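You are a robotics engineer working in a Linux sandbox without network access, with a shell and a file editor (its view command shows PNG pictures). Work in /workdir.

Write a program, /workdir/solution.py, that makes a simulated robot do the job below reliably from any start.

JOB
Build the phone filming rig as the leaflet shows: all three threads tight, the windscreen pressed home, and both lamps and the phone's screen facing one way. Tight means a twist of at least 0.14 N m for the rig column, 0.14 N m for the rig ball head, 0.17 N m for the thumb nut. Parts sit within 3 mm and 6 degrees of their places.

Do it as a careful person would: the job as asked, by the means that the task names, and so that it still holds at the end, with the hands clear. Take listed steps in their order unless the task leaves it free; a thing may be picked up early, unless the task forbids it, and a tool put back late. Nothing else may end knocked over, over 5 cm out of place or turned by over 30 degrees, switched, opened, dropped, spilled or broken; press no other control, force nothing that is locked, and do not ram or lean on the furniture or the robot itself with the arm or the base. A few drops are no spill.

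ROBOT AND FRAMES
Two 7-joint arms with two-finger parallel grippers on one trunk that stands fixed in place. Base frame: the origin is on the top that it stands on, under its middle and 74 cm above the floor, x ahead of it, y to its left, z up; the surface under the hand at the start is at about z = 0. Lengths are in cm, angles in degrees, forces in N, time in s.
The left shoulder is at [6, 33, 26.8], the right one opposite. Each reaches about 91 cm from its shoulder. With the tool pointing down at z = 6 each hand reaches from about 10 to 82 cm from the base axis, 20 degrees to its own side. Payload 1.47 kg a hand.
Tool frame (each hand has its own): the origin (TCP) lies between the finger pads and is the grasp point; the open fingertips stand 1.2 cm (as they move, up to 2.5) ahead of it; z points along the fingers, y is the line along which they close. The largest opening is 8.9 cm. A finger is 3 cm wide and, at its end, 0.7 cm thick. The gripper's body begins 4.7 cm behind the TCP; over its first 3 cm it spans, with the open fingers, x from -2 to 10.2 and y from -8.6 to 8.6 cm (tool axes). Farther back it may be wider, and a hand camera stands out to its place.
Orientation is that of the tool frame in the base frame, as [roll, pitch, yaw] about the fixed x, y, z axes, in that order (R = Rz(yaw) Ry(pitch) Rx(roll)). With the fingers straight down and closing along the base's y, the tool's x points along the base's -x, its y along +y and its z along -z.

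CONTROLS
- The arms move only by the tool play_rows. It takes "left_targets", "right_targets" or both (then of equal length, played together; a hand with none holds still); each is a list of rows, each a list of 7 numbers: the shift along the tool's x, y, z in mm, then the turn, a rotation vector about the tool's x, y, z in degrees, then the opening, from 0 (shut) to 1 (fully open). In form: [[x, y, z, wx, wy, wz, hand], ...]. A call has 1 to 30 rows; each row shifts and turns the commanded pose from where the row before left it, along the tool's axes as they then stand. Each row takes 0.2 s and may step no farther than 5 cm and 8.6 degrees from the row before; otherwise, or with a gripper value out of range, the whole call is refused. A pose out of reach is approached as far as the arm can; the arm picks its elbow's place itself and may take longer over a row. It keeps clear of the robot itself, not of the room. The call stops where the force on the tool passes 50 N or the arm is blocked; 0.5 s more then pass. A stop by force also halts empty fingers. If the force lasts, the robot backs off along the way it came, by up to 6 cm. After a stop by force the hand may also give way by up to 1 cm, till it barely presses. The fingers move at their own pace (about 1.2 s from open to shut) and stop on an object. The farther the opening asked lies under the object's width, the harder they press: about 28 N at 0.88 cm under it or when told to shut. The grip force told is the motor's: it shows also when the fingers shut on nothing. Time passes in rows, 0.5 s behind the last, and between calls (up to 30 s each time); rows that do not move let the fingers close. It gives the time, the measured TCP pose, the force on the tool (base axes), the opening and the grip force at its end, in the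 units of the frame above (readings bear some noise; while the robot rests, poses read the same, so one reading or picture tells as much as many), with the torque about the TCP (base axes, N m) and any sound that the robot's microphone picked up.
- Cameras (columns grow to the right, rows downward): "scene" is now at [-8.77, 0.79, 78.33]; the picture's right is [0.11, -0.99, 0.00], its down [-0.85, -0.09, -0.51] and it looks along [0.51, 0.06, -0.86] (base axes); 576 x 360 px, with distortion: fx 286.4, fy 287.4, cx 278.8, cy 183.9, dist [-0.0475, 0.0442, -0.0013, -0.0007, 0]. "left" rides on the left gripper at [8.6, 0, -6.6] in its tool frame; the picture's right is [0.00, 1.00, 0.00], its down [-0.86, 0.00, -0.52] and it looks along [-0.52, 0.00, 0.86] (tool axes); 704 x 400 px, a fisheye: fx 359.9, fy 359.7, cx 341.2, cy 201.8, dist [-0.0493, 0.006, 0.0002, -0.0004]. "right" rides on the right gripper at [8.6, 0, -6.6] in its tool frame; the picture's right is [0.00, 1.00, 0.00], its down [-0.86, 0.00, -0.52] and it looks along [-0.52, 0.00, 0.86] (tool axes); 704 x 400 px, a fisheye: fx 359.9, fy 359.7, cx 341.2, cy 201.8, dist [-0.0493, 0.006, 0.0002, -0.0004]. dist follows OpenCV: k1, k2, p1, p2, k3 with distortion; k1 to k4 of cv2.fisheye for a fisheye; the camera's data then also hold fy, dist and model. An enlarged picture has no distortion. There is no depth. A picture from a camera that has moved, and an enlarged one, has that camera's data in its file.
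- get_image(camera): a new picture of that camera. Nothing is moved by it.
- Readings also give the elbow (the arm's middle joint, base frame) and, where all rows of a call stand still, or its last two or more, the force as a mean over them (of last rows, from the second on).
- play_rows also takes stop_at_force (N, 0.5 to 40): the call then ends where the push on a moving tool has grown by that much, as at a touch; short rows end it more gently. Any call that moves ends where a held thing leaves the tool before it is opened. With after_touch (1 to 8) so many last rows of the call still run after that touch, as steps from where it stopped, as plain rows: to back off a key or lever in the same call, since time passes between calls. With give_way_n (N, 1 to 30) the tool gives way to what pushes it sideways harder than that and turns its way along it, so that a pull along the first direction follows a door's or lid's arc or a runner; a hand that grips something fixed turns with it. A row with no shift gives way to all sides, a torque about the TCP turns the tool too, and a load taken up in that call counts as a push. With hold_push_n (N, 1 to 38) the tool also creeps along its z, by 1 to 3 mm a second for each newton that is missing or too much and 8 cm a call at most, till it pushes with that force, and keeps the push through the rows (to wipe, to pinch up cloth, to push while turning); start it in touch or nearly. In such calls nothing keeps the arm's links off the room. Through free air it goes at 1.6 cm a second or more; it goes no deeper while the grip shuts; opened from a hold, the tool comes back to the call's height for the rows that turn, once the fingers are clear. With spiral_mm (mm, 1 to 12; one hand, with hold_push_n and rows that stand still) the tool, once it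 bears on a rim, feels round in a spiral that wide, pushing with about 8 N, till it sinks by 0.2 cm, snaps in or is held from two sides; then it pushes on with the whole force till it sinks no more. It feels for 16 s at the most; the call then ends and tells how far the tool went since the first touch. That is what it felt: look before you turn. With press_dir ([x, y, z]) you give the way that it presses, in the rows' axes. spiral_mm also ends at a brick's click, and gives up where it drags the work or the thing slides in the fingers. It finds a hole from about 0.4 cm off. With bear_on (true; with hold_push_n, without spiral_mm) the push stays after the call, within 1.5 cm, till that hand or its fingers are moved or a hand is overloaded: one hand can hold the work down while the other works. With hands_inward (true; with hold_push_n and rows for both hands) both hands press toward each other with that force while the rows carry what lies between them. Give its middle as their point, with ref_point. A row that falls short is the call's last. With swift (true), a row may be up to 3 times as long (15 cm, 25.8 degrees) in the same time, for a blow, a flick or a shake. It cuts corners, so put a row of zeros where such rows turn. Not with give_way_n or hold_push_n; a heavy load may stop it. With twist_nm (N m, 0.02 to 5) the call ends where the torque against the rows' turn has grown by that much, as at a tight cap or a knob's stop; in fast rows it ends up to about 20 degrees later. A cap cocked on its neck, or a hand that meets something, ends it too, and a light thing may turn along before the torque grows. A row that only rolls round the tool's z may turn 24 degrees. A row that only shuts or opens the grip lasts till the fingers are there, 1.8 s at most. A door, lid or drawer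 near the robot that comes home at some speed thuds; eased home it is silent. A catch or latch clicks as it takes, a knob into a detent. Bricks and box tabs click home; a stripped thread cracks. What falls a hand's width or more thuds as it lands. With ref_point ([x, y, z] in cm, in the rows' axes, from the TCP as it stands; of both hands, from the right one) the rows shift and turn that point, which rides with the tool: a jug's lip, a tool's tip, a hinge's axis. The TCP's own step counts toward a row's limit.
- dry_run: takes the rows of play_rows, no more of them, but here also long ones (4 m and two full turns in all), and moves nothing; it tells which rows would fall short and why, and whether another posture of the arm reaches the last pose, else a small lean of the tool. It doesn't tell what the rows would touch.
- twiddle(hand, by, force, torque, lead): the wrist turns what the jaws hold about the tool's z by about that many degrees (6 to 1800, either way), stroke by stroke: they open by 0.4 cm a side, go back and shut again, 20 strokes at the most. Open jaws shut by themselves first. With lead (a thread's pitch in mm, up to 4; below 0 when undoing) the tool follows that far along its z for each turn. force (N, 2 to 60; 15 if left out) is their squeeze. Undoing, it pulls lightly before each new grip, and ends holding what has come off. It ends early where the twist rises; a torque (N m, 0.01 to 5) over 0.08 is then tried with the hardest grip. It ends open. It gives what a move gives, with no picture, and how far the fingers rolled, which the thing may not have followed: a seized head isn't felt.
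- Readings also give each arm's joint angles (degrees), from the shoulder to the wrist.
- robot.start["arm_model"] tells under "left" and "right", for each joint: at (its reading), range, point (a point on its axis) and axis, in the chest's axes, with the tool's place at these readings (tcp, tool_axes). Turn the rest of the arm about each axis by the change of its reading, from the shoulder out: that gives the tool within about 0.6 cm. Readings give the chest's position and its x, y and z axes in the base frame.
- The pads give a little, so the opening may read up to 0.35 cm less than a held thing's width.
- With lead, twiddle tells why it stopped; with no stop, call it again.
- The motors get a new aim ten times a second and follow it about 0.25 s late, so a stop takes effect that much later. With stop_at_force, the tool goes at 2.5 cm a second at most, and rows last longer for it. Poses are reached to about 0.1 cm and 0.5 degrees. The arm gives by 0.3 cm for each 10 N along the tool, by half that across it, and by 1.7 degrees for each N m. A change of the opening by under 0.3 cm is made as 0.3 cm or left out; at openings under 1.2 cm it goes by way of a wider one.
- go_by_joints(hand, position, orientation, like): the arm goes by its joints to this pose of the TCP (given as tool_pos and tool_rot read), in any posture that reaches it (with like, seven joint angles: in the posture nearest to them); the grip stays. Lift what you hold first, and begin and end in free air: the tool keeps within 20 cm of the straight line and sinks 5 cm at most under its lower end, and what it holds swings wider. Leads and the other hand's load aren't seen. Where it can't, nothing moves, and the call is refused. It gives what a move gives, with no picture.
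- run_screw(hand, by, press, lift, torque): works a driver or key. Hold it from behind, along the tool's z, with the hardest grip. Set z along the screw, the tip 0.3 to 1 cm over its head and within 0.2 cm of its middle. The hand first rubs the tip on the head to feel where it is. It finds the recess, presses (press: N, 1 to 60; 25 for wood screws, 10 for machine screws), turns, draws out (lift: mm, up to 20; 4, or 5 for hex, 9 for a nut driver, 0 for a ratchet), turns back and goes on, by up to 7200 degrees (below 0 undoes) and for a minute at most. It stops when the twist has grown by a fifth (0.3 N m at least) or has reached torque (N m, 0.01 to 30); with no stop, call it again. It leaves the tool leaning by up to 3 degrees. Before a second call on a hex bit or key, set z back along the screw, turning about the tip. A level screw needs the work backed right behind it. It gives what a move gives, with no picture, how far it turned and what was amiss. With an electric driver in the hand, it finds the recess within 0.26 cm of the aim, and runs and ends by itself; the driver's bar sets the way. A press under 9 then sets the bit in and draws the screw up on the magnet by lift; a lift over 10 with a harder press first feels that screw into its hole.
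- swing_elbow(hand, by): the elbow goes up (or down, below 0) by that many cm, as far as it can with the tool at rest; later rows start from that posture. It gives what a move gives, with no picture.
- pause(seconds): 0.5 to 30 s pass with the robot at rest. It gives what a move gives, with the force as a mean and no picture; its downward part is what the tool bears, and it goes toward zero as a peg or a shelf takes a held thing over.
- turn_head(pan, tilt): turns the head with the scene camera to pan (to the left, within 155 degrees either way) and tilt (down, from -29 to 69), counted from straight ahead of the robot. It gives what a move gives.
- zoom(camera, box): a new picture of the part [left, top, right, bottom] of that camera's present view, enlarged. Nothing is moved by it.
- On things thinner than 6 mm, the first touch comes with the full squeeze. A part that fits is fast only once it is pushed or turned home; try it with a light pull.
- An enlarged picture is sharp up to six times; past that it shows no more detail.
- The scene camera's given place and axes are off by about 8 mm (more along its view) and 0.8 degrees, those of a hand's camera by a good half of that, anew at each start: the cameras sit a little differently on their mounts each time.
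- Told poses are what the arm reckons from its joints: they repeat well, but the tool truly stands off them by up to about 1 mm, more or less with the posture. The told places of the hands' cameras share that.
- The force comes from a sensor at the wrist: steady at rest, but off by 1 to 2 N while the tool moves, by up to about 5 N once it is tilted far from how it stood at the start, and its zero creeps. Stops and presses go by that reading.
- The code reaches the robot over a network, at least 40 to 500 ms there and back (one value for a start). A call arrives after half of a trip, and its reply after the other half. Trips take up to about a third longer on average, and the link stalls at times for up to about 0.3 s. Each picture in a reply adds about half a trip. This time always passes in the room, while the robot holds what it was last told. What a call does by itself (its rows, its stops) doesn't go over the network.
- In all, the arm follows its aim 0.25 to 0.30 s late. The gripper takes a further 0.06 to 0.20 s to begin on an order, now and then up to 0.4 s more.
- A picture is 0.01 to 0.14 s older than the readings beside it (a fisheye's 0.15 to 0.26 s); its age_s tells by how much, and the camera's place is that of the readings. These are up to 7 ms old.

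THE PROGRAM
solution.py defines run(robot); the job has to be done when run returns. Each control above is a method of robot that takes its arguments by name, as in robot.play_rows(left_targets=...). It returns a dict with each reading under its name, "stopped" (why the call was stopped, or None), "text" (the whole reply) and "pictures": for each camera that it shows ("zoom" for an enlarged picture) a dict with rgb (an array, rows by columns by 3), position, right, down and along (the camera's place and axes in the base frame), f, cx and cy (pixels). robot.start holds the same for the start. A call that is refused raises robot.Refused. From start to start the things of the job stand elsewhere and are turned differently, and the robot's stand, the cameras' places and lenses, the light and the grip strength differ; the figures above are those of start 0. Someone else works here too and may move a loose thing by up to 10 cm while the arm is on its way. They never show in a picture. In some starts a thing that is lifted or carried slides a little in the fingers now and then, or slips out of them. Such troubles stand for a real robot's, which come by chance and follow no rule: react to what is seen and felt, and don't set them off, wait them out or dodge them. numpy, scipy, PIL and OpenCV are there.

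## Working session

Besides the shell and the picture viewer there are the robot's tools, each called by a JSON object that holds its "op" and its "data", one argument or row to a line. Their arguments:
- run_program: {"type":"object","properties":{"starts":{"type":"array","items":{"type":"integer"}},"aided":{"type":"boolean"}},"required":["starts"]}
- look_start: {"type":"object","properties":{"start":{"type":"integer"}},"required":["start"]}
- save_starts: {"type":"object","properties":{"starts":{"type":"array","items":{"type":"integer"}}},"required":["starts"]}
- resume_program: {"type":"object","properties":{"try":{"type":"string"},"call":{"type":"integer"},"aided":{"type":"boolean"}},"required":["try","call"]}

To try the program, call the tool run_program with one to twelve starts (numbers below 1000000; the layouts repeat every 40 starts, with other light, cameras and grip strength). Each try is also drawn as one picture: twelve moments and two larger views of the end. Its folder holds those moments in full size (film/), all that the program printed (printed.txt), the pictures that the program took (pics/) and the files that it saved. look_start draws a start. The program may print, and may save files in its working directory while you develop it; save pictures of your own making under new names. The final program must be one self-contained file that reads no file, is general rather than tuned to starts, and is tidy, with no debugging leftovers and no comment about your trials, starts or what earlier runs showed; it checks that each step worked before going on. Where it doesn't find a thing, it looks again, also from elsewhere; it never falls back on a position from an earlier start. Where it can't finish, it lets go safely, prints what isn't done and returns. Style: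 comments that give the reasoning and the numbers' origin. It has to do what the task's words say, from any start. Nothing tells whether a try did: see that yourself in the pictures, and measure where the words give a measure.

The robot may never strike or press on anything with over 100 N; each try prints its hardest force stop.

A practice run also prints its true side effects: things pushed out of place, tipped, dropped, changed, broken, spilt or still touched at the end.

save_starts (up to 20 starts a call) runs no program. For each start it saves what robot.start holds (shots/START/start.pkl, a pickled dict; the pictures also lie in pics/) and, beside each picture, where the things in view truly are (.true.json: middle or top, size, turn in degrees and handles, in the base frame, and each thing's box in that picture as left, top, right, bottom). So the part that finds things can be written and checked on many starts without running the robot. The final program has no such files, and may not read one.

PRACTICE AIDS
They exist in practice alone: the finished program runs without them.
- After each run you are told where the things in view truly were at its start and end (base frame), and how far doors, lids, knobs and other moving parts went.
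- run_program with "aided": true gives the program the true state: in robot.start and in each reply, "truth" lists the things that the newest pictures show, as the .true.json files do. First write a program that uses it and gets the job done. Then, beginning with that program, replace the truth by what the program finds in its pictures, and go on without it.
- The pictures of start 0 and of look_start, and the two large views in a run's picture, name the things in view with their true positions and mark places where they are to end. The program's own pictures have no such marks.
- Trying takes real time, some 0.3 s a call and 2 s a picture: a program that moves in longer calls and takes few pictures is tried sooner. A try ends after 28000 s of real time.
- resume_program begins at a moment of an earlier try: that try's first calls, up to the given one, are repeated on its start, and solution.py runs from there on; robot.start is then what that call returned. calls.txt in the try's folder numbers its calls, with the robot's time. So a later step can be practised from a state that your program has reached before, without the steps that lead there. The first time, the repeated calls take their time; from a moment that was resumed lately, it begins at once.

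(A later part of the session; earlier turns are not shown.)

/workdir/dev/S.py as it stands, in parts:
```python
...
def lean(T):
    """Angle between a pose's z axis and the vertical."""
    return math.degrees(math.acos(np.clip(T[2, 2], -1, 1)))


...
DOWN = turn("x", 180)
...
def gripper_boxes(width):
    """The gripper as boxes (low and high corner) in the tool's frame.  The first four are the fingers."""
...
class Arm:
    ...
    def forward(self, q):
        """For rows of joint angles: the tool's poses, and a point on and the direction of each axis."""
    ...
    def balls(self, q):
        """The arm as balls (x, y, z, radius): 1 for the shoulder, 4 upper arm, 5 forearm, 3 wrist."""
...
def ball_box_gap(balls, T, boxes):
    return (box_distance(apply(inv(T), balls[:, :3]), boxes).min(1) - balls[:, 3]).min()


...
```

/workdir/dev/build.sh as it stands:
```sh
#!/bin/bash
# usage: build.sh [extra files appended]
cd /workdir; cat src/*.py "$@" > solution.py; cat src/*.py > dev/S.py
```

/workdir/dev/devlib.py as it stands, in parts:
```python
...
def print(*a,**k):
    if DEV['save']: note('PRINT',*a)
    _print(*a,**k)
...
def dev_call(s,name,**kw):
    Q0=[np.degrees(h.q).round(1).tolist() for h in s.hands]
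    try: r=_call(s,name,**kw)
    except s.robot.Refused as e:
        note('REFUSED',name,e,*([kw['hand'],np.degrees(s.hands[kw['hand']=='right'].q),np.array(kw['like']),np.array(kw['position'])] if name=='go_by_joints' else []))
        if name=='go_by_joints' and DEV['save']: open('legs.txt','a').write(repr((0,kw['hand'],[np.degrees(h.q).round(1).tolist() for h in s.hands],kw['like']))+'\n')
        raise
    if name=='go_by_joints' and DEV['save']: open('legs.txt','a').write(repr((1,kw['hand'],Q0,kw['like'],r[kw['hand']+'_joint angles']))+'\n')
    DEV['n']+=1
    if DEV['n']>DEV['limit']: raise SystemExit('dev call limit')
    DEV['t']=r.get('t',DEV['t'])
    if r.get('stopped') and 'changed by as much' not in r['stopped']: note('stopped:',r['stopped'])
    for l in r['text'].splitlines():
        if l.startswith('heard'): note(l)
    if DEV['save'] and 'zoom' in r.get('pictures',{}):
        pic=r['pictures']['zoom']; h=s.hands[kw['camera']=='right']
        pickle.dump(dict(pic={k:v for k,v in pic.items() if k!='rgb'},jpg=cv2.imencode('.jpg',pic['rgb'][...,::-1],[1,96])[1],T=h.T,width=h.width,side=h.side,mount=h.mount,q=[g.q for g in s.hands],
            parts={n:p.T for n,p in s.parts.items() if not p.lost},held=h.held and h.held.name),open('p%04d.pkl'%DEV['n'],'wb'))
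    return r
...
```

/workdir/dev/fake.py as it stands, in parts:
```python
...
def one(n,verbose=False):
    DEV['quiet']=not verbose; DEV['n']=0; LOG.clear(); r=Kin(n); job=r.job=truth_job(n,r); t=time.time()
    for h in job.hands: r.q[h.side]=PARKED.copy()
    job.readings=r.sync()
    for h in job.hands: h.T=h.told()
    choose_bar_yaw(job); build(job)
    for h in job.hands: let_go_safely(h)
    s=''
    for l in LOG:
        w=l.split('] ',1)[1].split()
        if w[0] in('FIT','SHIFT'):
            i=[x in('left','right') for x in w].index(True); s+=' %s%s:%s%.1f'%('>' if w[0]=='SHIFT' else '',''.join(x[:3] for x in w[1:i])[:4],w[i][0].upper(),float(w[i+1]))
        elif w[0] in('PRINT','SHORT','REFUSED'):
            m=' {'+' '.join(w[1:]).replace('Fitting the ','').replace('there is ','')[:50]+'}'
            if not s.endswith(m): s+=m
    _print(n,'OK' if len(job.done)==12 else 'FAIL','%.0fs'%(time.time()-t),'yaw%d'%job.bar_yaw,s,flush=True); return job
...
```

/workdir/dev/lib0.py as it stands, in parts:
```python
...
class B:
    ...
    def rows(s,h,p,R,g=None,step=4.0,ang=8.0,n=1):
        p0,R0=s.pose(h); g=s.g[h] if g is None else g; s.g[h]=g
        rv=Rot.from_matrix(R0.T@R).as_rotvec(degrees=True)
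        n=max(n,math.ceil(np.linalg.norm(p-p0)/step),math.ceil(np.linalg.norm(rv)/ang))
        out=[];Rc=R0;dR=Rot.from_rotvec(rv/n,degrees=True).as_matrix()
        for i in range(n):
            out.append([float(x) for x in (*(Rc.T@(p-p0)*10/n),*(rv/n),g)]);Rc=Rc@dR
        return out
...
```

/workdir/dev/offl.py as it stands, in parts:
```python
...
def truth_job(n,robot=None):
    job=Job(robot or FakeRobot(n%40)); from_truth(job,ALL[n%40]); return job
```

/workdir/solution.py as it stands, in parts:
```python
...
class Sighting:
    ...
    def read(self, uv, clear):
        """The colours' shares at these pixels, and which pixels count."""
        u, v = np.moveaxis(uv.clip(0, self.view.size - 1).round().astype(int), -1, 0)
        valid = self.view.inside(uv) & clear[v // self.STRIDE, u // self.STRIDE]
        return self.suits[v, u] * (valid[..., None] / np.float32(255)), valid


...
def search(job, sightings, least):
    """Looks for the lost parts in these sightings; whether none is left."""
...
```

```bash
cd /workdir; for i in $(seq 57); do pgrep -f dev/fake.py >/dev/null || break; sleep 10; done; cat dev/fa.txt dev/fb.txt | cut -c1-330
```

```text
0 OK 41s yaw-89  >col:R2.0 col:R0.1 >balh:L2.0 balh:L0.1 >win:R3.0 bar:L1.5 nut:R1.3 lam1:R0.4 cra:L0.5 mic:L0.1 lam2:L1.4 win:R0.3 whif:L2.0 pho:R0.2 oraf:R1.9
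1 OK 63s yaw-88  >col:R3.5 col:L0.1 >balh:L1.8 balh:L0.1 >nut:R1.3 >cra:R2.4 >mic:R0.1 >lam2:R2.6 >win:L3.6 >win:R2.4 bar:R4.6 nut:L0.7 lam1:L0.8 cra:L0.1 mic:L0.2 lam2:R0.8 win:L0.3 whif:R3.8 pho:R0.4 oraf:R2.8
3 OK 63s yaw-89  >col:R2.3 col:R0.1 >balh:L1.8 balh:L0.1 >nut:L0.8 >cra:R0.5 >mic:R0.8 >win:L2.7 >win:L2.3 bar:R3.0 nut:L0.7 lam1:L0.4 cra:R0.4 mic:R0.1 lam2:L2.4 win:L0.3 whif:R2.3 pho:R0.2 oraf:R1.9
5 OK 69s yaw-86  >col:L3.2 col:L0.4 >balh:L1.9 balh:L0.1 >nut:R1.1 >lam1:L0.8 >cra:L0.5 >win:R5.3 >win:L3.5 >bar:L5.5 bar:R1.5 nut:L0.8 lam1:L0.3 cra:L0.3 mic:L0.2 lam2:L0.6 win:L0.3 whif:L2.0 pho:R0.2 oraf:R1.9
6 OK 55s yaw-89  >col:L3.5 col:L0.1 >balh:L1.9 balh:L0.1 >cra:L1.1 >mic:L2.6 >win:R8.9 >win:L3.2 bar:R1.2 nut:R1.4 lam1:R0.4 cra:L0.3 mic:L1.9 lam2:R0.6 win:L0.3 whif:L2.0 pho:R0.2 oraf:R1.9
7 OK 70s yaw-93  >col:L2.0 col:R0.1 >balh:L5.3 >balh:L2.1 balh:L0.2 >nut:L1.3 >win:R3.1 bar:L2.3 nut:L0.8 lam1:L3.3 cra:L0.4 mic:L0.1 lam2:R0.5 win:R0.4 whif:L2.1 pho:L0.2 oraf:R1.8
8 OK 52s yaw-88  >col:L2.0 col:L0.1 >balh:R1.9 balh:L0.1 >lam2:L0.7 >win:L4.6 >win:R2.4 bar:R1.3 nut:R0.9 lam1:L0.6 cra:R0.6 mic:R0.6 lam2:L0.6 win:L0.4 whif:R2.3 pho:R0.2 oraf:R1.9
11 OK 96s yaw-86  >col:L2.7 col:L0.2 >balh:L3.0 balh:L0.1 >cra:L0.5 >lam2:R2.6 >win:L4.4 >win:L4.0 >bar:L3.3 bar:L1.8 nut:R3.0 lam1:L1.4 cra:L0.3 mic:R0.1 lam2:R0.6 win:L0.4 whif:L2.0 pho:R0.2 oraf:L1.8
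12 OK 84s yaw-80  >col:L3.9 col:L0.1 >balh:L6.0 >balh:L2.0 balh:L0.1 >nut:L1.4 >cra:R0.2 >mic:R1.1 >win:L3.4 >win:L2.9 bar:L3.4 nut:L0.9 lam1:L2.4 cra:R0.2 mic:L0.2 lam2:R0.6 win:R0.3 whif:L2.0 pho:L0.2 oraf:L1.8
13 OK 42s yaw-83  >col:L2.4 col:L0.1 >balh:L2.6 balh:L0.1 >nut:L0.9 >win:R2.2 bar:R1.3 nut:L0.8 lam1:L0.4 cra:R0.9 mic:L0.1 lam2:L1.8 win:R0.3 whif:R2.3 pho:R0.2 oraf:R1.9
14 OK 49s yaw-102  >col:R3.4 col:R0.1 >balh:R2.2 balh:R0.1 >nut:R1.2 >win:R2.9 >win:L2.9 bar:L4.0 nut:R1.0 >lam1:R1.0 lam1:L0.3 cra:L0.4 mic:L0.6 lam2:R0.4 win:L0.4 whif:L2.0 pho:R0.2 oraf:R1.9
18 OK 46s yaw-98  >col:L2.8 col:L0.1 >balh:R2.5 balh:R0.1 >mic:R1.9 >win:L3.5 >win:L3.3 bar:L3.0 nut:R2.5 lam1:R1.6 cra:L0.3 mic:R0.1 lam2:R1.4 win:L0.3 whif:L2.0 pho:R0.2 oraf:R1.9
19 OK 50s yaw-89  >col:R2.6 >col:R2.3 col:R0.1 >balh:L2.1 balh:R0.1 >mic:L2.0 >win:L3.0 bar:L1.5 nut:L0.8 lam1:R0.8 cra:R0.2 mic:L1.4 lam2:L1.6 win:L0.5 whif:L2.0 pho:R0.2 oraf:R1.9
21 OK 57s yaw-134  >col:L1.9 col:L0.1 >balh:L2.5 balh:R0.3 >nut:R0.9 >cra:R3.2 >win:L3.4 bar:L1.4 nut:R0.8 lam1:L0.2 cra:R2.6 mic:L0.8 lam2:L1.1 win:R0.5 whif:L2.9 pho:L1.8 oraf:L3.0
23 OK 42s yaw-98  >col:L3.2 col:L0.1 >balh:L2.0 >balh:L1.8 balh:L0.1 >lam1:R1.0 >win:R3.0 bar:R1.3 nut:L0.9 lam1:R0.5 cra:R0.3 mic:R1.5 lam2:R0.8 win:R0.4 whif:R2.1 pho:R0.3 oraf:R1.9
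24 OK 63s yaw-91  >col:L2.3 col:L0.1 >balh:L2.4 >balh:L2.0 balh:L0.1 >cra:R2.2 >win:R2.7 >win:R2.0 >bar:L3.2 bar:R1.4 nut:R0.8 >lam1:R2.4 lam1:R0.3 cra:R0.3 mic:R1.2 lam2:R3.2 win:L0.4 whif:R2.1 pho:R0.3 oraf:R1.9
25 OK 54s yaw-85  >col:R2.8 col:R0.1 >balh:L2.7 >balh:L2.4 balh:L0.1 >mic:L0.3 >win:R3.1 >win:R2.3 >bar:R5.3 bar:R1.3 nut:R0.8 lam1:R2.6 cra:L0.1 mic:L0.1 lam2:R1.2 win:R0.3 whif:R2.3 pho:R0.2 oraf:R1.9
26 OK 56s yaw-88  >col:L2.3 col:L0.1 >balh:R1.8 balh:R0.1 >lam1:L0.4 >cra:R4.4 >win:L3.6 bar:R2.0 nut:L0.7 lam1:L0.6 cra:R0.4 mic:R0.1 lam2:L0.6 win:L0.3 whif:R2.3 pho:R0.2 oraf:R1.9
27 OK 48s yaw-92  >col:L3.5 col:L0.1 >balh:L2.8 balh:L0.6 >win:R3.7 >win:L3.6 >bar:R2.8 bar:R1.4 nut:L0.8 lam1:R0.7 cra:L0.3 mic:R0.1 lam2:R1.1 win:L0.3 whif:L2.0 pho:R0.2 oraf:R1.9
28 OK 56s yaw-87  >col:R2.4 col:R0.1 >balh:R2.0 balh:L0.1 >nut:R1.7 >cra:R3.5 >win:R2.5 >win:L2.4 bar:R1.2 nut:R0.8 lam1:R1.2 cra:R0.3 mic:R1.1 lam2:R0.5 win:L0.3 whif:R2.3 pho:R0.2 oraf:R1.9
29 OK 51s yaw-92  >col:R1.8 col:L0.1 >balh:R3.0 >balh:R2.6 balh:L0.1 >lam1:L1.6 >win:L2.4 >win:L2.3 bar:L1.3 nut:L2.0 lam1:L0.2 cra:R0.3 mic:L0.1 lam2:R0.8 win:L0.3 whif:L2.0 pho:R0.2 oraf:R1.9
30 OK 60s yaw-91  >col:L3.6 >col:R3.2 col:L0.1 >balh:L2.0 balh:L0.1 >cra:L0.3 >win:R4.1 >win:R2.6 >bar:R3.1 bar:L1.8 nut:R0.7 lam1:R0.3 cra:L0.2 mic:R0.1 lam2:L0.4 win:R0.3 whif:L2.0 pho:R0.2 oraf:R1.9
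31 OK 95s yaw-91  >col:L3.5 >col:L3.0 col:L0.1 >balh:L2.6 balh:R0.1 >nut:L2.6 >mic:R0.2 >lam2:L1.0 >win:L3.6 >win:L2.8 bar:L4.4 nut:R0.8 lam1:L0.1 cra:L0.3 mic:L0.4 lam2:L0.5 win:L0.3 whif:L2.0 pho:R0.2 oraf:R1.9
32 OK 56s yaw-97  >col:L4.7 >col:R2.5 col:R0.1 >balh:R1.7 balh:L0.1 >mic:L0.4 >win:R2.6 bar:R1.4 nut:R0.9 lam1:L1.0 cra:R2.4 mic:R0.1 lam2:R1.6 win:L0.3 whif:R2.1 pho:R0.3 oraf:R1.9
33 OK 95s yaw-92  >col:L2.7 >col:R2.0 col:R0.1 >balh:R1.9 balh:R0.1 >lam2:R1.9 >win:L3.5 >win:R3.2 bar:R1.4 nut:R2.0 lam1:R1.5 cra:R0.1 mic:L0.2 lam2:L0.5 win:R0.3 whif:R2.2 pho:R0.2 oraf:R1.9
34 OK 35s yaw-92  >col:L1.9 col:L0.1 >balh:R2.8 balh:R0.1 >win:L3.7 bar:R1.4 nut:L1.4 lam1:R0.4 cra:L0.9 mic:L0.1 lam2:R0.6 win:R0.3 whif:L2.0 pho:R0.2 oraf:R1.9
35 OK 60s yaw-89  >col:L2.5 >col:L2.3 col:L0.1 >balh:L2.2 balh:R0.1 >cra:L1.3 >win:L3.7 bar:L1.3 nut:R0.8 lam1:L0.1 cra:R0.3 mic:L0.1 lam2:R0.8 win:L0.3 whif:R2.3 pho:R0.2 oraf:R1.9
36 OK 41s yaw-84  >col:R1.8 col:L0.1 >balh:R4.0 >balh:R3.5 balh:L0.1 >mic:L0.2 >win:R2.3 bar:R1.4 nut:R0.8 lam1:L0.4 cra:R0.2 mic:L0.3 lam2:R2.4 win:R0.4 whif:R2.2 pho:R0.2 oraf:R1.9
37 OK 46s yaw-83  >col:R2.2 col:R0.2 >balh:R2.2 balh:R0.1 >lam1:L0.6 >mic:R0.2 >win:L3.4 bar:R1.4 nut:R1.4 lam1:L0.4 cra:R1.8 mic:R0.1 lam2:R0.4 win:R0.3 whif:R2.7 pho:R0.2 oraf:R2.1
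38 OK 65s yaw-96  >col:L2.1 col:L0.1 >balh:L2.7 >balh:R2.3 balh:L0.1 >mic:L0.3 >win:R2.8 >win:R2.7 >bar:R2.3 bar:R1.2 nut:R1.6 lam1:L0.1 cra:L0.3 mic:L0.1 lam2:R0.6 win:R0.3 whif:R2.4 pho:R0.2 oraf:R1.9
39 OK 51s yaw-93  >col:R1.8 col:R0.0 >balh:L2.9 balh:L0.1 >win:L3.8 >win:L3.4 bar:L2.5 nut:R0.8 lam1:L2.5 cra:L0.2 mic:R0.2 lam2:R0.7 win:L0.4 whif:L2.0 pho:L0.2 oraf:R1.8
```

```bash
cd /workdir && cat > dev/sm.py <<'EOF'
"""sm.py run_prefix : one-line-per-start summary of dev logs"""
import sys,glob,re
for d in sorted(glob.glob('/workdir/runs/%s*'%sys.argv[1])):
    try: L=open(d+'/log.txt').read().splitlines()
    except FileNotFoundError: print(d,'no log'); continue
    s=''; lowq=[]
    for l in L:
        n=l[1:].split()[0]; w=l.split('] ',1)[1].split()
        if w[0] in('FIT','SHIFT'):
            i=[x in('left','right') for x in w].index(True); s+=' %s%s:%s'%('>' if w[0]=='SHIFT' else '',''.join(x[:3] for x in w[1:i])[:4],w[i][0].upper())
        elif w[0] in('PRINT','REFUSED','stopped:') or w[0].startswith('heard') and 'snap' not in l:
            m=' {%s@%s}'%(' '.join(w[1:] if w[0]=='PRINT' else w).replace('Fitting the ','').replace('there is ','')[:70 if w[0]!='REFUSED' else 7],n); s+=m
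        elif w[0]=='down' and not -.4<float(w[-1])<.25 and 'winds' not in l: s+=' [peck %s@%s]'%(w[-1],n)
        elif w[0]=='pull' and float(w[1])<=2: s+=' [nocatch@%s]'%n
        elif w[0] in('measure','hold'):
            q=float(re.search(r' q([\d.]+)',l).group(1))
            if q<.72: s+=' (%s%.2f@%s)'%(w[0][0],q,n)
    print(d.split('/')[-1],L[-1].split(']')[0]+']',s)
EOF
dev/build.sh dev/devlib.py && python3 -c "import ast;ast.parse(open('solution.py').read())"
```

```text
(no output)
```

{"op": "run_program", "data": {
  "starts": [57,62,55,44]
}}

```text
start 57: the program ran to its end; ended at 1745 s after 914 calls; force stops 0; side effects: none; picture: runs/024_start57/film.png
truly, at the start (base frame, cm): cross bar middle [19.9, 10.6, 1.2], turned 134.0 degrees; video lamp middle [42.5, -31.1, 3.4], turned -97.0 degrees; white lamp filter middle [37.0, -49.0, 4.8], turned -90.0 degrees; video lamp middle [25.5, -62.9, 3.4], turned 18.0 degrees; orange lamp filter middle [41.0, -49.0, 4.8], turned -90.0 degrees; phone cradle middle [26.8, -27.9, 3.5], turned 177.0 degrees; teal phone middle [45.5, -49.0, 8.0], turned -90.0 degrees; rig microphone middle [50.4, -26.1, 3.8], turned 30.0 degrees; rig column middle [49.8, -17.1, 1.2], turned 46.0 degrees; rig ball head middle [48.1, 1.2, 1.9], turned 5.0 degrees; thumb nut middle [49.4, 15.1, 1.1], turned 143.0 degrees; foam windscreen middle [14.7, -39.6, 1.7], turned 45.0 degrees; weighted rig base middle [37.5, -14.5, 1.4], turned -90.0 degrees; leaflet middle [66.4, -19.7, 13.3], turned -92.0 degrees
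truly, at the end (base frame, cm): cross bar middle [37.5, -14.4, 15.3], turned 80.0 degrees; video lamp middle [39.8, -0.1, 18.6], turned -100.0 degrees; white lamp filter middle [37.0, -49.0, 4.8], turned -90.0 degrees; video lamp middle [25.5, -62.9, 3.4], turned 18.0 degrees; orange lamp filter middle [41.0, -49.0, 4.8], turned -90.0 degrees; phone cradle middle [31.1, 11.5, 1.2], turned 150.0 degrees; teal phone middle [45.5, -49.0, 8.0], turned -90.0 degrees; rig microphone middle [50.4, -26.1, 3.8], turned 30.0 degrees; rig column middle [37.5, -14.5, 5.4], turned 32.0 degrees; rig ball head middle [38.0, -14.5, 12.0], turned 1.0 degrees; thumb nut middle [37.5, -14.5, 16.4], turned 85.0 degrees; foam windscreen middle [42.5, 27.1, 2.4], turned -53.0 degrees
Fitting the column: the column isn't where it was.
Fitting the ball head: the robot refuses every way.
Fitting the cradle: the cradle slipped out of the fingers.
Fitting the cradle: the robot refuses every way.
Fitting the cradle: the robot refuses every way.
Fitting the cradle: the robot refuses every way.
Fitting the cradle: the robot refuses every way.
Fitting the cradle: the robot refuses every way.
Not done: cradle, microphone, lamp 2, windscreen, white filter, phone, orange filter.

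start 62: the program crashed; ended at 1775 s after 904 calls; force stops 0; side effects: none; picture: runs/024_start62/film.png
truly, at the start (base frame, cm): cross bar middle [43.0, 40.1, 1.2], turned 177.0 degrees; video lamp middle [53.4, -19.4, 3.4], turned -107.0 degrees; white lamp filter middle [37.0, -29.0, 4.8], turned -90.0 degrees; video lamp middle [52.5, -7.1, 3.4], turned -37.0 degrees; orange lamp filter middle [41.0, -29.0, 4.8], turned -90.0 degrees; phone cradle middle [35.3, -16.6, 3.5], turned 108.0 degrees; teal phone middle [45.5, -29.0, 8.0], turned -90.0 degrees; rig microphone middle [51.4, -37.0, 3.8], turned -93.0 degrees; rig column middle [21.1, 14.0, 1.2], turned -147.0 degrees; rig ball head middle [15.0, 25.9, 1.9], turned -160.0 degrees; thumb nut middle [21.5, 42.4, 1.1], turned 174.0 degrees; foam windscreen middle [47.3, 23.7, 1.7], turned 149.0 degrees; leaflet middle [68.1, -3.6, 13.3], turned -87.0 degrees; weighted rig base middle [37.5, 5.5, 1.4], turned -90.0 degrees
truly, at the end (base frame, cm): cross bar middle [37.4, 5.5, 15.3], turned 83.0 degrees; video lamp middle [35.6, -8.9, 18.7], turned -97.0 degrees; white lamp filter middle [37.9, 20.0, 20.5], turned -96.0 degrees; video lamp middle [39.0, 19.9, 18.6], turned -96.0 degrees; orange lamp filter middle [45.8, -27.1, 2.8], turned -95.0 degrees; phone cradle middle [38.2, 11.8, 18.8], turned -96.0 degrees; teal phone middle [38.2, 11.8, 24.9], turned -96.0 degrees; rig microphone middle [36.7, -0.9, 19.1], turned -4.0 degrees; rig column middle [37.5, 5.5, 5.4], turned 140.0 degrees; rig ball head middle [37.9, 5.7, 12.0], turned 21.0 degrees; thumb nut middle [37.5, 5.5, 16.4], turned 72.0 degrees; foam windscreen middle [36.7, -0.8, 22.2], turned 115.0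 degrees; leaflet middle [68.1, -3.6, 13.3], turned -87.0 degrees; weighted rig base middle [37.5, 5.5, 1.4], turned -90.0 degrees
 "scipy/spatial/_qhull.pyx", line 2492, in scipy.spatial._qhull.ConvexHull.__init__
  File "scipy/spatial/_qhull.pyx", line 356, in scipy.spatial._qhull._Qhull.__init__
scipy.spatial._qhull.QhullError: QH6154 Qhull precision error: Initial simplex is flat (facet 1 is coplanar with the interior point)

While executing:  | qhull i Qt
Options selected for Qhull 2020.2.r 2020/08/31:
  run-id 686238034  incidence  Qtriangulate  _pre-merge  _zero-centrum
  _max-width 5.1  Error-roundoff 1.8e-15  _one-merge 8.9e-15
  _near-inside 4.4e-14  Visible-distance 3.6e-15  U-max-coplanar 3.6e-15
  Width-outside 7.1e-15  _wide-facet 2.1e-14  _maxoutside 1.1e-14

The input to qhull appears to be less than 2 dimensional, or a
computation has overflowed.

Qhull could not construct a clearly convex simplex from points:
- p0(v3):  -2.5 -0.15
- p120(v2):   2.5 -0.15
- p1(v1):  -2.6 -0.15

The center point is coplanar with a facet, or a vertex is coplanar
with a neighboring facet.  The maximum round off error for
computing distances is 1.8e-15.  The center point, facets and distances
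to the center point are as follows:

center point    -0.85    -0.15

facet p120 p1 distance=    0
facet p0 p1 distance=    0
facet p0 p120 distance=    0

These points either have a maximum or minimum x-coordinate, or
they maximize the determinant for k coordinates.  Trial points
are first selected from points that maximize a coordinate.

The min and max coordinates for each dimension are:
  0:     -2.55      2.55  difference=  5.1
  1:     -0.15  -2.225e-308  difference= 0.15

If the input should be full dimensional, you have several options that
may determine an initial simplex:
  - use 'QJ'  to joggle the input and make it full dimensional
  - use 'QbB' to scale the points to the unit cube
  - use 'QR0' to randomly rotate the input for different maximum points
  - use 'Qs'  to search all points for the initial simplex
  - use 'En'  to specify a maximum roundoff error less than 1.8e-15.
  - trace execution with 'T3' to see the determinant for each point.

If the input is lower dimensional:
  - use 'QJ' to joggle the input and make it full dimensional
  - use 'Qbk:0Bk:0' to delete coordinate k from the input.  You should
    pick the coordinate with the least range.  The hull will have the
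    correct topology.
  - determine the flat containing the points, rotate the points
    into a coordinate plane, and delete the other coordinates.
  - add one or more points to make the input full dimensional.

start 55: the program ran to its end; ended at 484 s after 252 calls; force stops 0; side effects: none; picture: runs/024_start55/film.png
truly, at the start (base frame, cm): cross bar middle [40.6, -8.1, 1.2], turned 170.0 degrees; video lamp middle [55.2, -52.7, 3.4], turned -179.0 degrees; white lamp filter middle [37.0, -59.0, 4.8], turned -90.0 degrees; video lamp middle [10.0, -56.9, 3.4], turned 5.0 degrees; orange lamp filter middle [41.0, -59.0, 4.8], turned -90.0 degrees; phone cradle middle [46.5, -46.7, 3.5], turned -98.0 degrees; teal phone middle [45.5, -59.0, 8.0], turned -90.0 degrees; rig microphone middle [36.2, -48.6, 3.8], turned 61.0 degrees; rig column middle [53.8, -23.1, 1.2], turned -37.0 degrees; rig ball head middle [12.3, -4.0, 1.9], turned -24.0 degrees; thumb nut middle [48.1, 8.5, 1.1], turned 84.0 degrees; foam windscreen middle [25.3, -19.4, 1.7], turned -14.0 degrees; weighted rig base middle [37.5, -24.5, 1.4], turned -90.0 degrees; leaflet middle [70.0, -23.0, 13.3], turned -92.0 degrees
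truly, at the end (base frame, cm): cross bar middle [40.6, -8.1, 1.2], turned 170.0 degrees; video lamp middle [55.2, -52.7, 3.4], turned -179.0 degrees; white lamp filter middle [37.0, -59.0, 4.8], turned -90.0 degrees; video lamp middle [10.0, -56.9, 3.4], turned 5.0 degrees; orange lamp filter middle [41.0, -59.0, 4.8], turned -90.0 degrees; phone cradle middle [46.5, -46.7, 3.5], turned -98.0 degrees; teal phone middle [45.5, -59.0, 8.0], turned -90.0 degrees; rig microphone middle [36.2, -48.6, 3.8], turned 61.0 degrees; rig column middle [37.5, -24.5, 5.4], turned 159.0 degrees; rig ball head middle [11.2, -4.6, 1.9], turned -25.0 degrees; thumb nut middle [48.1, 8.5, 1.1], turned 84.0 degrees; foam windscreen middle [25.3, -19.4, 1.7], turned -14.0 degrees
Fitting the column: the robot refuses every way.
Fitting the ball head: the ball head is caught on something.
While recovering: something is in the way on the table.
While recovering: something is in the way on the table.
While recovering: something is in the way on the table.
Not done: ball head, bar, nut, lamp 1, cradle, microphone, lamp 2, windscreen, white filter, phone, orange filter.

start 44: the program ran to its end; ended at 1441 s after 819 calls; force stops 0; side effects: none; picture: runs/024_start44/film.png
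truly, at the start (base frame, cm): cross bar middle [35.5, 38.3, 1.2], turned -76.0 degrees; video lamp middle [24.0, -0.6, 3.4], turned -126.0 degrees; white lamp filter middle [37.0, -29.0, 4.8], turned -90.0 degrees; video lamp middle [60.2, -29.7, 3.4], turned 62.0 degrees; orange lamp filter middle [41.0, -29.0, 4.8], turned -90.0 degrees; phone cradle middle [52.7, -11.4, 3.5], turned 6.0 degrees; teal phone middle [45.5, -29.0, 8.0], turned -90.0 degrees; rig microphone middle [43.3, -12.2, 3.8], turned -158.0 degrees; rig column middle [8.4, 19.3, 1.2], turned -60.0 degrees; rig ball head middle [21.1, 18.7, 1.9], turned -103.0 degrees; thumb nut middle [30.7, 16.1, 1.1], turned 116.0 degrees; foam windscreen middle [50.4, 0.8, 1.7], turned 89.0 degrees; weighted rig base middle [37.5, 5.5, 1.4], turned -90.0 degrees; leaflet middle [68.9, 0.0, 13.3], turned -92.0 degrees
truly, at the end (base frame, cm): cross bar middle [37.5, 5.5, 15.3], turned -101.0 degrees; video lamp middle [40.1, 19.7, 18.7], turned -101.0 degrees; white lamp filter middle [39.0, 19.9, 20.5], turned -101.0 degrees; video lamp middle [34.6, -8.7, 18.7], turned -101.0 degrees; orange lamp filter middle [33.5, -8.4, 20.5], turned -101.0 degrees; phone cradle middle [38.7, 11.8, 18.8], turned -101.0 degrees; teal phone middle [38.7, 11.8, 24.9], turned -101.0 degrees; rig microphone middle [36.2, -0.8, 19.1], turned -101.0 degrees; rig column middle [37.5, 5.5, 5.4], turned 102.0 degrees; rig ball head middle [37.8, 5.3, 12.0], turned -37.0 degrees; thumb nut middle [37.5, 5.6, 16.4], turned 46.0 degrees; foam windscreen middle [36.2, -0.8, 22.2], turned -68.0 degrees
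The rig is built.
```

```bash
cd /workdir; python3 dev/sm.py 024 | cut -c1-1500
```

```text
024_start44 [819 1441]  >col:L col:L {stopped: the twist at the wrist rose to the torque asked for@179} >balh:L >balh:R balh:L {stopped: the twist at the wrist rose to the torque asked for@294} >nut:R >win:L bar:L nut:R {stopped: the twist at the wrist rose to the torque asked for@458} lam1:R cra:L mic:R lam2:R win:L whif:L pho:R oraf:R {The rig is built.@819}
024_start55 [248 483]  >col:R {REFUSED@103} {REFUSED@104} {REFUSED@106} {REFUSED@106} {column: the robot refuses every way.@106} >col:R (m0.63@127) col:R {stopped: the twist at the wrist rose to the torque asked for@192} >balh:L {stopped: stopped in row 8 (left hand): the held thing left the tool; t@220} {ball head: the ball head is caught on something.@221} (h0.33@225) {While recovering: something is in the way on the table.@228} (h0.37@232) {While recovering: something is in the way on the table.@235} (h0.39@239) {While recovering: something is in the way on the table.@242} {Not done: ball head, bar, nut, lamp 1, cradle, microphone, lamp 2, win@248}
024_start57 [890 1745]  >col:R (m0.50@96) {column: the column isn't where it was.@96} >col:L (m0.57@120) >col:R (m0.65@150) col:R {stopped: the twist at the wrist rose to the torque asked for@218} >balh:R (m0.29@238) {REFUSED@246} {REFUSED@246} {REFUSED@247} {REFUSED@247} {ball head: the robot refuses every way.@247} >balh:L balh:R {stopped: the twist at the wrist rose to the torque asked for@337} >lam1:R >cra:L >win:R >win:R bar:R nut:L {stopped: the twist at the wrist rose to the torque asked for@551} lam1:L cra:R {stopped: stopped (right hand): the held thing left the tool; the comma@653} {cradle: the cradle slipped out of the fingers.@654} >cra:R (m0.24@679) >cra:L {REFUSED@721}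 {REFUSED@721} {REFUSED@721} {REFUSED@722} {cradle: the robot refuses every way.@722} >cra:R (m0.43@751) {REFUSED@758} {REFUSED@758} {REFUSED@758} {REFUSED@758} {cradle: the robot refuses every way.@758} >cra:L {REFUSED@795} {REFUSED@795} {REFUSED@796} {REFUSED@796} {cradle: the robot refuses every way.@796} >cra:R (m0.39@825) {REFUSED@832} {REFUSED@832} {REFUSED@832} {REFUSED@832} {cradle: the robot refuses every way.@832} >cra:L {REFUSED@871} {REFUSED@871} {REFUSED@871} {REFUSED@872} {cradle: the robot refuses every way.@872} {Not done: cradle, microphone, lamp 2, windscreen, white filter, phone,@890}
024_start62 [900 1775]  >col:R (m0.50@96) {stopped: stopped (right hand): the held thing left the tool; the comma@104} {column: the column slipped out of the fingers.@105} >col:L >col:R col:L {stopped: the twist at the wrist rose to the torque asked for@221} (m0.70@232) >balh:R (m0.27@243) >balh:R {REFUSED@281} {REFUSED@281} {REFUSED@282} {REFUSED@283} {ball head: the robot refuses every way.@283} >balh:L balh:R {stopped: the twist at the wrist rose to the torque asked for@376} >nut:L >win:R (m0.00@423) {bar: the windscreen isn't where it was.@423} >win:R bar:L nut:R {stopped: the twist at the wrist rose to the torque asked for@555} lam1:R cra:L mic:R lam2:R win:L whif:L pho:R oraf:R {stopped: stopped (right hand): the held thing left the tool; the comma@889} {orange filter: the orange filter slipped out of the fingers.@890}
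```

```bash
cd /workdir && grep -h REFUSED runs/024_*/log.txt | sed 's/REFUSED go_by_joints//; s/\.[0-9]*//g' | cut -c1-260; grep -h "stopped: stopped" runs/024_*/log.txt | cut -c1-400
```

```text
[103 176]  it found no way there; nothing moved right [ 0 -13 0 137 42 41 98] [ 13 3 -0 147 46 -6 48] [ 54 -29 12]
[104 178]  it found no way there; nothing moved right [ -1 -17 0 130 36 51 107 ] [ 13 1 -0 144 43 -1 52] [ 56 -27 15]
[106 182]  it found no way there; nothing moved right [ 4 0 7 140 42 2 55 ] [ 25 19 -0 158 50 -53 -1] [ 49 -33 10]
[106 182]  it found no way there; nothing moved right [ 4 0 7 140 42 2 55 ] [ 41 4 0 165 73 -51 -12 ] [ 43 -30 15]
[246 489]  it found no way there; nothing moved right [ 38 -9 16 139 -18 -3 20] [ 62 22 -0 144 9 -39 -2] [35 14 11]
[246 489]  it found no way there; nothing moved right [ 38 -9 16 139 -18 -3 20] [ 64 4 -0 157 13 -35 -5] [31 8 16]
[247 491]  it found no way there; nothing moved right [ 50 -14 6 133 -8 8 11] [ 62 22 -0 144 9 -39 -2] [35 14 11]
[247 491]  it found no way there; nothing moved right [ 50 -14 6 133 -8 8 11] [ 64 4 -0 157 13 -35 -5] [31 8 16]
[721 1436]  it found no way there; nothing moved left [ 44 -15 -0 115 -57 -9 6] [ 28 9 -1 134 -111 -67 39] [22 -2 24]
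[721 1436]  it found no way there; nothing moved left [ 44 -15 -0 115 -57 -9 6] [ 29 2 -0 127 -115 -71 53] [22 -2 31]
[721 1436]  it found no way there; nothing moved left [ 44 -15 -0 115 -57 -9 6] [ 30 -1 -0 117 -118 -77 67] [22 -2 38]
[722 1439]  it found no way there; nothing moved left [ 50 -31 -2 131 -32 -5 -19] [ 28 9 -1 134 -111 -67 39] [22 -2 24]
[758 1503]  it found no way there; nothing moved right [ 36 19 17 128 -148 1 -40] [ 49 6 9 142 -71 -14 -21] [19 14 13]
[758 1503]  it found no way there; nothing moved right [ 36 19 17 128 -148 1 -40] [ 47 0 11 141 -70 -6 -21] [23 15 17]
[758 1503]  it found no way there; nothing moved right [ 36 19 17 128 -148 1 -40] [ 47 -3 10 137 -74 0 -18] [28 15 22 ]
[758 1503]  it found no way there; nothing moved right [ 36 19 17 128 -148 1 -40] [ 47 -5 10 132 -74 7 -19] [32 16 27]
[795 1572]  it found no way there; nothing moved left [ 43 -15 0 116 -52 -9 0] [ 28 9 -1 134 -110 -67 38] [22 -2 24]
[795 1572]  it found no way there; nothing moved left [ 43 -15 0 116 -52 -9 0] [ 29 2 -0 127 -115 -72 53] [22 -2 31]
[796 1575]  it found no way there; nothing moved left [ 50 -31 -3 131 -30 -5 -22] [ 28 9 -1 134 -110 -67 38] [22 -2 24]
[796 1575]  it found no way there; nothing moved left [ 50 -31 -3 131 -30 -5 -22] [ 39 -14 -1 129 -72 -38 15] [ 31 -12 48]
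[832 1640]  it found no way there; nothing moved right [ 38 18 16 128 -149 1 -38] [ 50 6 8 142 -72 -14 -20] [19 14 13]
[832 1640]  it found no way there; nothing moved right [ 38 18 16 128 -149 1 -38] [ 48 0 10 141 -72 -6 -20] [23 14 17]
[832 1640]  it found no way there; nothing moved right [ 38 18 16 128 -149 1 -38] [ 48 -3 9 137 -74 0 -18] [27 15 21 ]
[832 1640]  it found no way there; nothing moved right [ 38 18 16 128 -149 1 -38] [ 48 -5 9 132 -74 7 -18 ] [32 16 27]
[871 1714]  it found no way there; nothing moved left [ 46 -15 -1 116 -52 -8 1 ] [ 28 9 -1 134 -110 -66 39] [22 -2 24]
[871 1714]  it found no way there; nothing moved left [ 46 -15 -1 116 -52 -8 1 ] [ 29 2 -0 127 -115 -71 53] [22 -2 31]
[871 1714]  it found no way there; nothing moved left [ 46 -15 -1 116 -52 -8 1 ] [ 29 -1 0 117 -118 -76 66 ] [22 -2 38]
[872 1716]  it found no way there; nothing moved left [ 53 -32 -3 131 -29 -4 -22] [ 28 9 -1 134 -110 -66 39] [22 -2 24]
[281 584]  it found no way there; nothing moved right [ 73 2 4 138 -39 22 -111] [ 65 8 0 149 -35 -17 -54] [18 14 10]
[281 584]  it found no way there; nothing moved right [ 73 2 4 138 -39 22 -111] [ 66 15 2 143 -31 -17 -55] [17 18 9]
[282 586]  it found no way there; nothing moved right [ 74 -9 5 132 -22 38 -127] [ 66 2 0 147 -28 -9 -62] [21 15 15 ]
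[283 588]  it found no way there; nothing moved right [ 78 -13 2 125 -19 49 -132] [ 66 0 0 143 -26 -4 -64] [22 17 18]
[220 443] stopped: stopped in row 8 (left hand): the held thing left the tool; the commanded pose is now the measured one
[653 1319] stopped: stopped (right hand): the held thing left the tool; the commanded pose is now the measured one
[104 185] stopped: stopped (right hand): the held thing left the tool; the commanded pose is now the measured one
[889 1760] stopped: stopped (right hand): the held thing left the tool; the commanded pose is now the measured one
```

```bash
cd /workdir && export OMP_NUM_THREADS=1 OPENBLAS_NUM_THREADS=1 && cat > dev/t27.py <<'EOF'
import offl
from offl import *
P=offl._print
job=truth_job(6); rows=[]
G=gripper_boxes(5)
for f in glob.glob('/workdir/runs/024_*/legs.txt'):
    for l in open(f):
        r=eval(l); k=r[1]=='right'; arm=job.hands[k].arm; a=np.radians(r[2][k]); b=np.radians(r[3])
        def g(q):
            T=arm.forward(q[None])[0][0]; B=arm.balls(q)
            return ball_box_gap(B[5:9],T,G[-2:]),ball_box_gap(B[5:9],T,G[:-2]),ball_box_gap(B[9:10],T,G[-2:])
        gs=np.array([g(a+(b-a)*s) for s in np.linspace(0,1,6)])
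        rows.append((r[0],*gs[-1],*gs.min(0),*np.degrees(b[3:]),*np.degrees(a[3:]),abs(np.array(r[4])-r[3]).max() if r[0] else -1))
R=np.array(rows); P(len(R))
P('ok end(cam,body,wrist) path(..) target J4-7, start J4-7, miss')
for r in R[R[:,0]==0][::2]: P(r.round(1))
P()
ok=R[R[:,0]==1]
for r in ok[np.argsort(ok[:,1])][:14]: P(r.round(1))
P('largest posture misses',np.sort(ok[:,-1])[-15:].round())
EOF
python3 dev/t27.py
```

```text
773
ok end(cam,body,wrist) path(..) target J4-7, start J4-7, miss
[   0.    15.     8.8    8.4   15.     8.8    6.9  150.   -35.7  -17.7  -54.8  138.7  -39.4   22.6 -111.3   -1. ]
[   0.    15.5    9.1    8.2   14.7    8.8    6.4  147.1  -28.2   -9.7  -62.3  132.9  -22.7   38.6 -127.7   -1. ]
[  0.   13.    7.3   9.3  13.    7.3   9.1 144.1   9.  -39.6  -2.8 139.8 -18.2  -3.8  20.2  -1. ]
[  0.   13.    7.3   9.3  13.    7.3   9.2 144.1   9.  -39.6  -2.8 133.2  -8.8   8.7  11.5  -1. ]
[   0.     9.3    4.     8.8    9.3    4.     8.8  134.1 -111.1  -67.    39.5  115.1  -57.9   -9.     6.8   -1. ]
[   0.     7.9    2.6    8.1    7.9    2.6    8.1  117.4 -118.4  -77.1   67.   115.1  -57.9   -9.     6.8   -1. ]
[   0.    15.6    9.     9.1   15.6    9.     8.8  142.9  -71.4  -14.6  -21.6  128.1 -148.5    1.1  -40.1   -1. ]
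[   0.    16.8    9.6    9.1   16.6    9.4    8.8  137.7  -74.4    0.4  -19.   128.1 -148.5    1.1  -40.1   -1. ]
[   0.     9.2    4.     8.8    9.2    4.     8.8  134.3 -110.8  -67.4   38.9  116.3  -52.    -9.3    0.5   -1. ]
[   0.     9.2    4.     8.8    9.2    4.     8.8  134.3 -110.8  -67.4   38.9  131.4  -30.    -5.5  -22.4   -1. ]
[   0.    15.6    9.     9.1   15.6    9.     8.8  142.9  -72.5  -14.2  -20.6  128.4 -149.6    1.7  -38.6   -1. ]
[   0.    16.8    9.6    9.1   16.6    9.4    8.8  137.7  -75.     0.7  -18.6  128.4 -149.6    1.7  -38.6   -1. ]
[   0.     9.3    4.1    8.8    9.3    4.1    8.8  134.5 -110.9  -66.8   39.3  116.3  -52.6   -8.9    1.    -1. ]
[   0.     7.9    2.6    8.1    7.9    2.6    8.1  117.8 -118.3  -76.8   66.9  116.3  -52.6   -8.9    1.    -1. ]
[  0.   15.9   9.2   8.6  15.9   9.2   7.2 148.   46.6  -6.5  48.6 137.4  42.8  41.4  98.5  -1. ]
[  0.   11.1   5.7   9.3  11.1   5.7   8.4 158.5  50.8 -54.   -1.6 140.1  42.5   2.9  55.   -1. ]

[  1.    6.2   1.5   6.4   6.2   1.5   6.4 127.2  -6.2 131.9 126.6 162.6 -16.2  68.3  90.8   5. ]
[   1.     6.3    4.6    5.6    6.3    4.6    5.6  108.4   32.6  112.3 -150.5  134.4  -17.3   57.8  -23.6    2.3]
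[  1.    7.2   4.9   5.7   7.2   4.9   5.7  44.2 -22.2 106.7 148.1  70.3 -11.8  78.  148.3   3.7]
[   1.     7.8    6.6    5.4    6.4    4.6    5.4  112.5   30.9   96.7 -159.1  108.7   32.4  111.9 -150.3    3.3]
[   1.     8.9    5.1    6.     8.9    5.1    5.9   71.9   37.5   99.8 -138.    87.5   39.2   87.6 -140.9    2.4]
[  1.    9.3   8.5   5.2   9.3   7.9   5.2 157.  -19.5  81.2 170.4 176.2 -17.9  78.9 158.9   1.1]
[  1.    9.7   8.    5.3   9.7   6.6   5.3 175.9 -20.3  79.5 161.2 167.2 -36.   78.9 125.4   4. ]
[   1.    10.1    6.2    5.9   10.1    6.2    5.8   93.1   43.    87.5 -140.5  108.7   17.6   62.  -142.8    3.3]
[  1.   10.6   7.3   5.7  10.6   7.3   5.7  70.8 -11.1  77.7 148.1  97.3   3.4  48.6 146.    2.8]
[   1.    11.     7.3    5.8   11.     7.2    5.8  125.9   -0.9   75.4 -145.1  111.8   -1.2   71.3 -130.2    0.5]
[   1.    11.     7.3    5.8   11.     7.3    5.8  125.9   -1.    75.4 -144.8  133.7   -1.3   66.7 -144.5    0.6]
[  1.   11.1   9.4   5.2  11.1   8.9   5.2 104.8  30.2  64.  170.4 120.2  45.5  17.8 106.7   4.1]
[  1.   11.7   5.2   7.2  11.7   5.2   7.2  59.8  -4.7 106.6  98.6  84.8  -2.6  88.2  89.4   0.4]
[   1.    11.8    7.9    5.8   11.     7.3    5.8  133.6   -1.    66.8 -145.   125.9   -1.2   75.2 -144.7    0.6]
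largest posture misses [  8.   8.   8.   8.   9.   9.   9.   9.   9.  10.  11.  11.  18.  32. 133.]
```

```bash
cd /workdir && export OMP_NUM_THREADS=1 OPENBLAS_NUM_THREADS=1 && cat > dev/t27.py <<'EOF'
import offl
from offl import *
P=offl._print
job=truth_job(6); rows=[]
for f in glob.glob('/workdir/runs/02[1-9]_*/legs.txt'):
    for l in open(f):
        r=eval(l); k=r[1]=='right'; arm=job.hands[k].arm; a=np.array(r[2][k]); b=np.array(r[3]); T=arm.forward(np.radians(b)[None])[0][0]
        if r[0] and (b[5]<16 or abs(np.array(r[4])-b).max()>15): P(f.split('/')[3][-5:],r[1][0],a.round(),b.round(),np.round(r[4]),T[:3,3].round(),round(lean(T@DOWN)))
EOF
python3 dev/t27.py | sed 's/\.//g; s/  */ /g'
```

```text
art62 r [ 72 20 1 122 0 38 130] [ 67 -7 0 154 -0 34 135] [ 72 20 1 122 0 38 130] [20 -1 8] 0
art62 r [ 74 -19 -1 141 -36 35 -128] [ 76 14 -1 135 -55 15 -97] [ 72 15 2 134 -57 17 -95] [19 16 7] 25
art62 r [ 10 -13 -3 150 -1 43 -83] [ 29 -15 -0 117 0 78 -54] [ 18 -14 1 134 0 60 -69] [ 41 -13 32] 0
art57 l [ 9 -10 -2 118 31 26 38] [ 72 20 -8 126 62 -17 69] [ 72 20 -8 126 63 -17 68] [ 43 -14 15] 45
art57 l [ 72 20 -8 126 63 -17 68] [ 61 35 -1 116 47 -19 80] [ 60 35 2 115 51 -20 75] [ 47 -17 9] 45
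art57 l [ 59 35 2 115 51 -20 75] [ 66 28 -4 124 46 -21 -26] [ 67 28 -5 124 44 -20 -24] [ 45 -15 12] 46
art57 l [ 67 28 -5 124 44 -20 -24] [ 58 43 2 108 45 -22 -30] [ 58 42 2 109 44 -22 -29] [ 49 -19 6] 46
art57 r [-50 -40 0 110 0 70 -0] [ 4 -11 -0 132 0 16 -55] [ 3 -10 1 132 -0 16 -55] [ 61 -29 32] 42
art57 r [ 3 -10 1 132 -0 16 -55] [ 58 18 -0 155 -0 -38 -110] [ 58 19 0 155 1 -39 -111] [32 8 8] 45
art57 r [ 58 19 0 155 1 -39 -110] [ 58 8 0 162 -0 -35 0] [ 52 8 6 162 1 -35 -1] [30 6 11] 45
art57 r [ 52 8 6 162 1 -35 -1] [ 58 27 0 148 -0 -40 0] [ 56 27 2 148 0 -40 -1] [33 11 5] 45
art57 r [ 56 26 2 145 1 -36 -1] [ 58 -14 -0 139 0 10 -0] [ 56 -14 1 139 2 10 -2] [34 12 31] 45
art57 r [ 27 21 3 124 60 35 63] [ 39 -10 16 140 -19 -3 21] [ 39 -10 16 140 -18 -4 20] [35 14 31] 53
art57 r [ 39 -10 16 140 -18 -4 20] [ 52 -15 6 133 -9 9 12] [ 50 -15 7 133 -9 9 12] [35 14 38] 53
art57 r [ 57 24 1 106 0 50 88] [ 27 -40 0 97 0 49 -53] [57 26 2 93 -4 63 80] [ 38 -17 78] 74
art57 l [ 58 -40 0 97 1 49 -31] [ 44 -15 -1 116 -56 -9 4] [ 44 -15 -1 115 -58 -9 7] [ 40 -13 60] 85
art57 l [ 44 -15 -1 115 -58 -9 7] [ 51 -32 -3 131 -34 -5 -18] [ 51 -32 -3 131 -32 -5 -20] [36 -6 61] 85
art57 r [ 5 -31 0 131 -0 43 -34] [ 60 -22 1 152 -1 15 -68] [ 60 -23 1 153 -1 15 -68] [28 7 24] 35
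art57 r [ 60 -23 1 153 -1 15 -68] [ 62 10 -0 158 2 -23 -71] [ 63 10 -2 158 1 -23 -70] [28 7 7] 35
art57 r [ 63 10 -2 158 1 -23 -70] [ 60 -23 0 153 -1 15 -69] [ 60 -23 0 153 -0 15 -70] [28 6 24] 35
art57 r [ 60 -23 0 153 -0 15 -70] [ 49 -1 9 141 -76 9 -52] [ 48 -1 10 141 -78 9 -51] [29 11 16] 39
art57 r [ 48 -1 10 141 -78 9 -51] [ 38 20 17 130 -152 3 -36] [ 36 20 19 130 -150 4 -39] [29 9 4] 35
art57 r [ 43 14 11 128 -142 -4 -45] [ 40 16 15 129 -146 -1 -41] [ 39 16 15 129 -145 -1 -42] [30 10 7] 36
art57 l [ 58 -40 0 97 1 49 -32] [ 44 -15 -1 116 -55 -9 4] [ 43 -15 0 116 -52 -9 0] [ 41 -13 60] 85
art57 l [ 43 -15 0 116 -52 -9 0] [ 51 -32 -3 131 -31 -5 -21] [ 51 -31 -3 131 -30 -6 -22] [36 -6 61] 84
art57 r [ 6 -31 -0 131 -1 42 -52] [ 60 -23 1 152 -1 15 -68] [ 60 -23 1 153 -1 15 -68] [28 7 24] 35
art57 r [ 60 -23 1 153 -1 15 -68] [ 62 10 -0 158 2 -23 -71] [ 58 10 4 158 3 -23 -72] [28 7 7] 35
art57 r [ 58 10 4 158 3 -23 -72] [ 60 -23 0 153 -0 15 -69] [ 60 -23 -0 153 0 15 -70] [28 6 24] 35
art57 r [ 60 -23 -0 153 0 15 -70] [ 49 -2 9 141 -77 10 -52] [ 48 -2 10 141 -78 10 -51] [29 11 16] 39
art57 r [ 48 -2 10 141 -78 10 -51] [ 38 19 18 130 -154 4 -34] [ 36 20 20 130 -153 5 -35] [29 9 4] 35
art57 r [ 44 14 10 128 -143 -3 -44] [ 40 15 14 129 -146 -1 -41] [ 39 16 16 129 -148 -0 -40] [30 9 7] 36
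art57 r [ 33 18 22 132 -153 5 -35] [ 55 1 3 139 -168 -5 -14] [ 49 1 9 138 -168 -6 -14] [27 4 11] 36
art57 r [ 49 1 9 138 -168 -6 -14] [ 47 -13 2 125 -112 13 -21] [ 44 -13 5 125 -112 12 -20] [41 12 41] 73
art57 l [ 63 -40 -0 97 1 49 -32] [ 46 -15 -1 116 -55 -9 4] [ 47 -15 -1 116 -53 -9 1] [ 39 -14 60] 85
art57 l [ 47 -15 -1 116 -53 -9 1] [ 53 -32 -3 131 -31 -5 -22] [ 53 -32 -3 132 -29 -5 -23] [34 -7 61] 85
art55 r [ -3 -20 0 122 32 61 113] [ 12 0 -1 140 41 3 56] [ 5 0 7 140 42 3 55] [ 59 -26 19] 37
```

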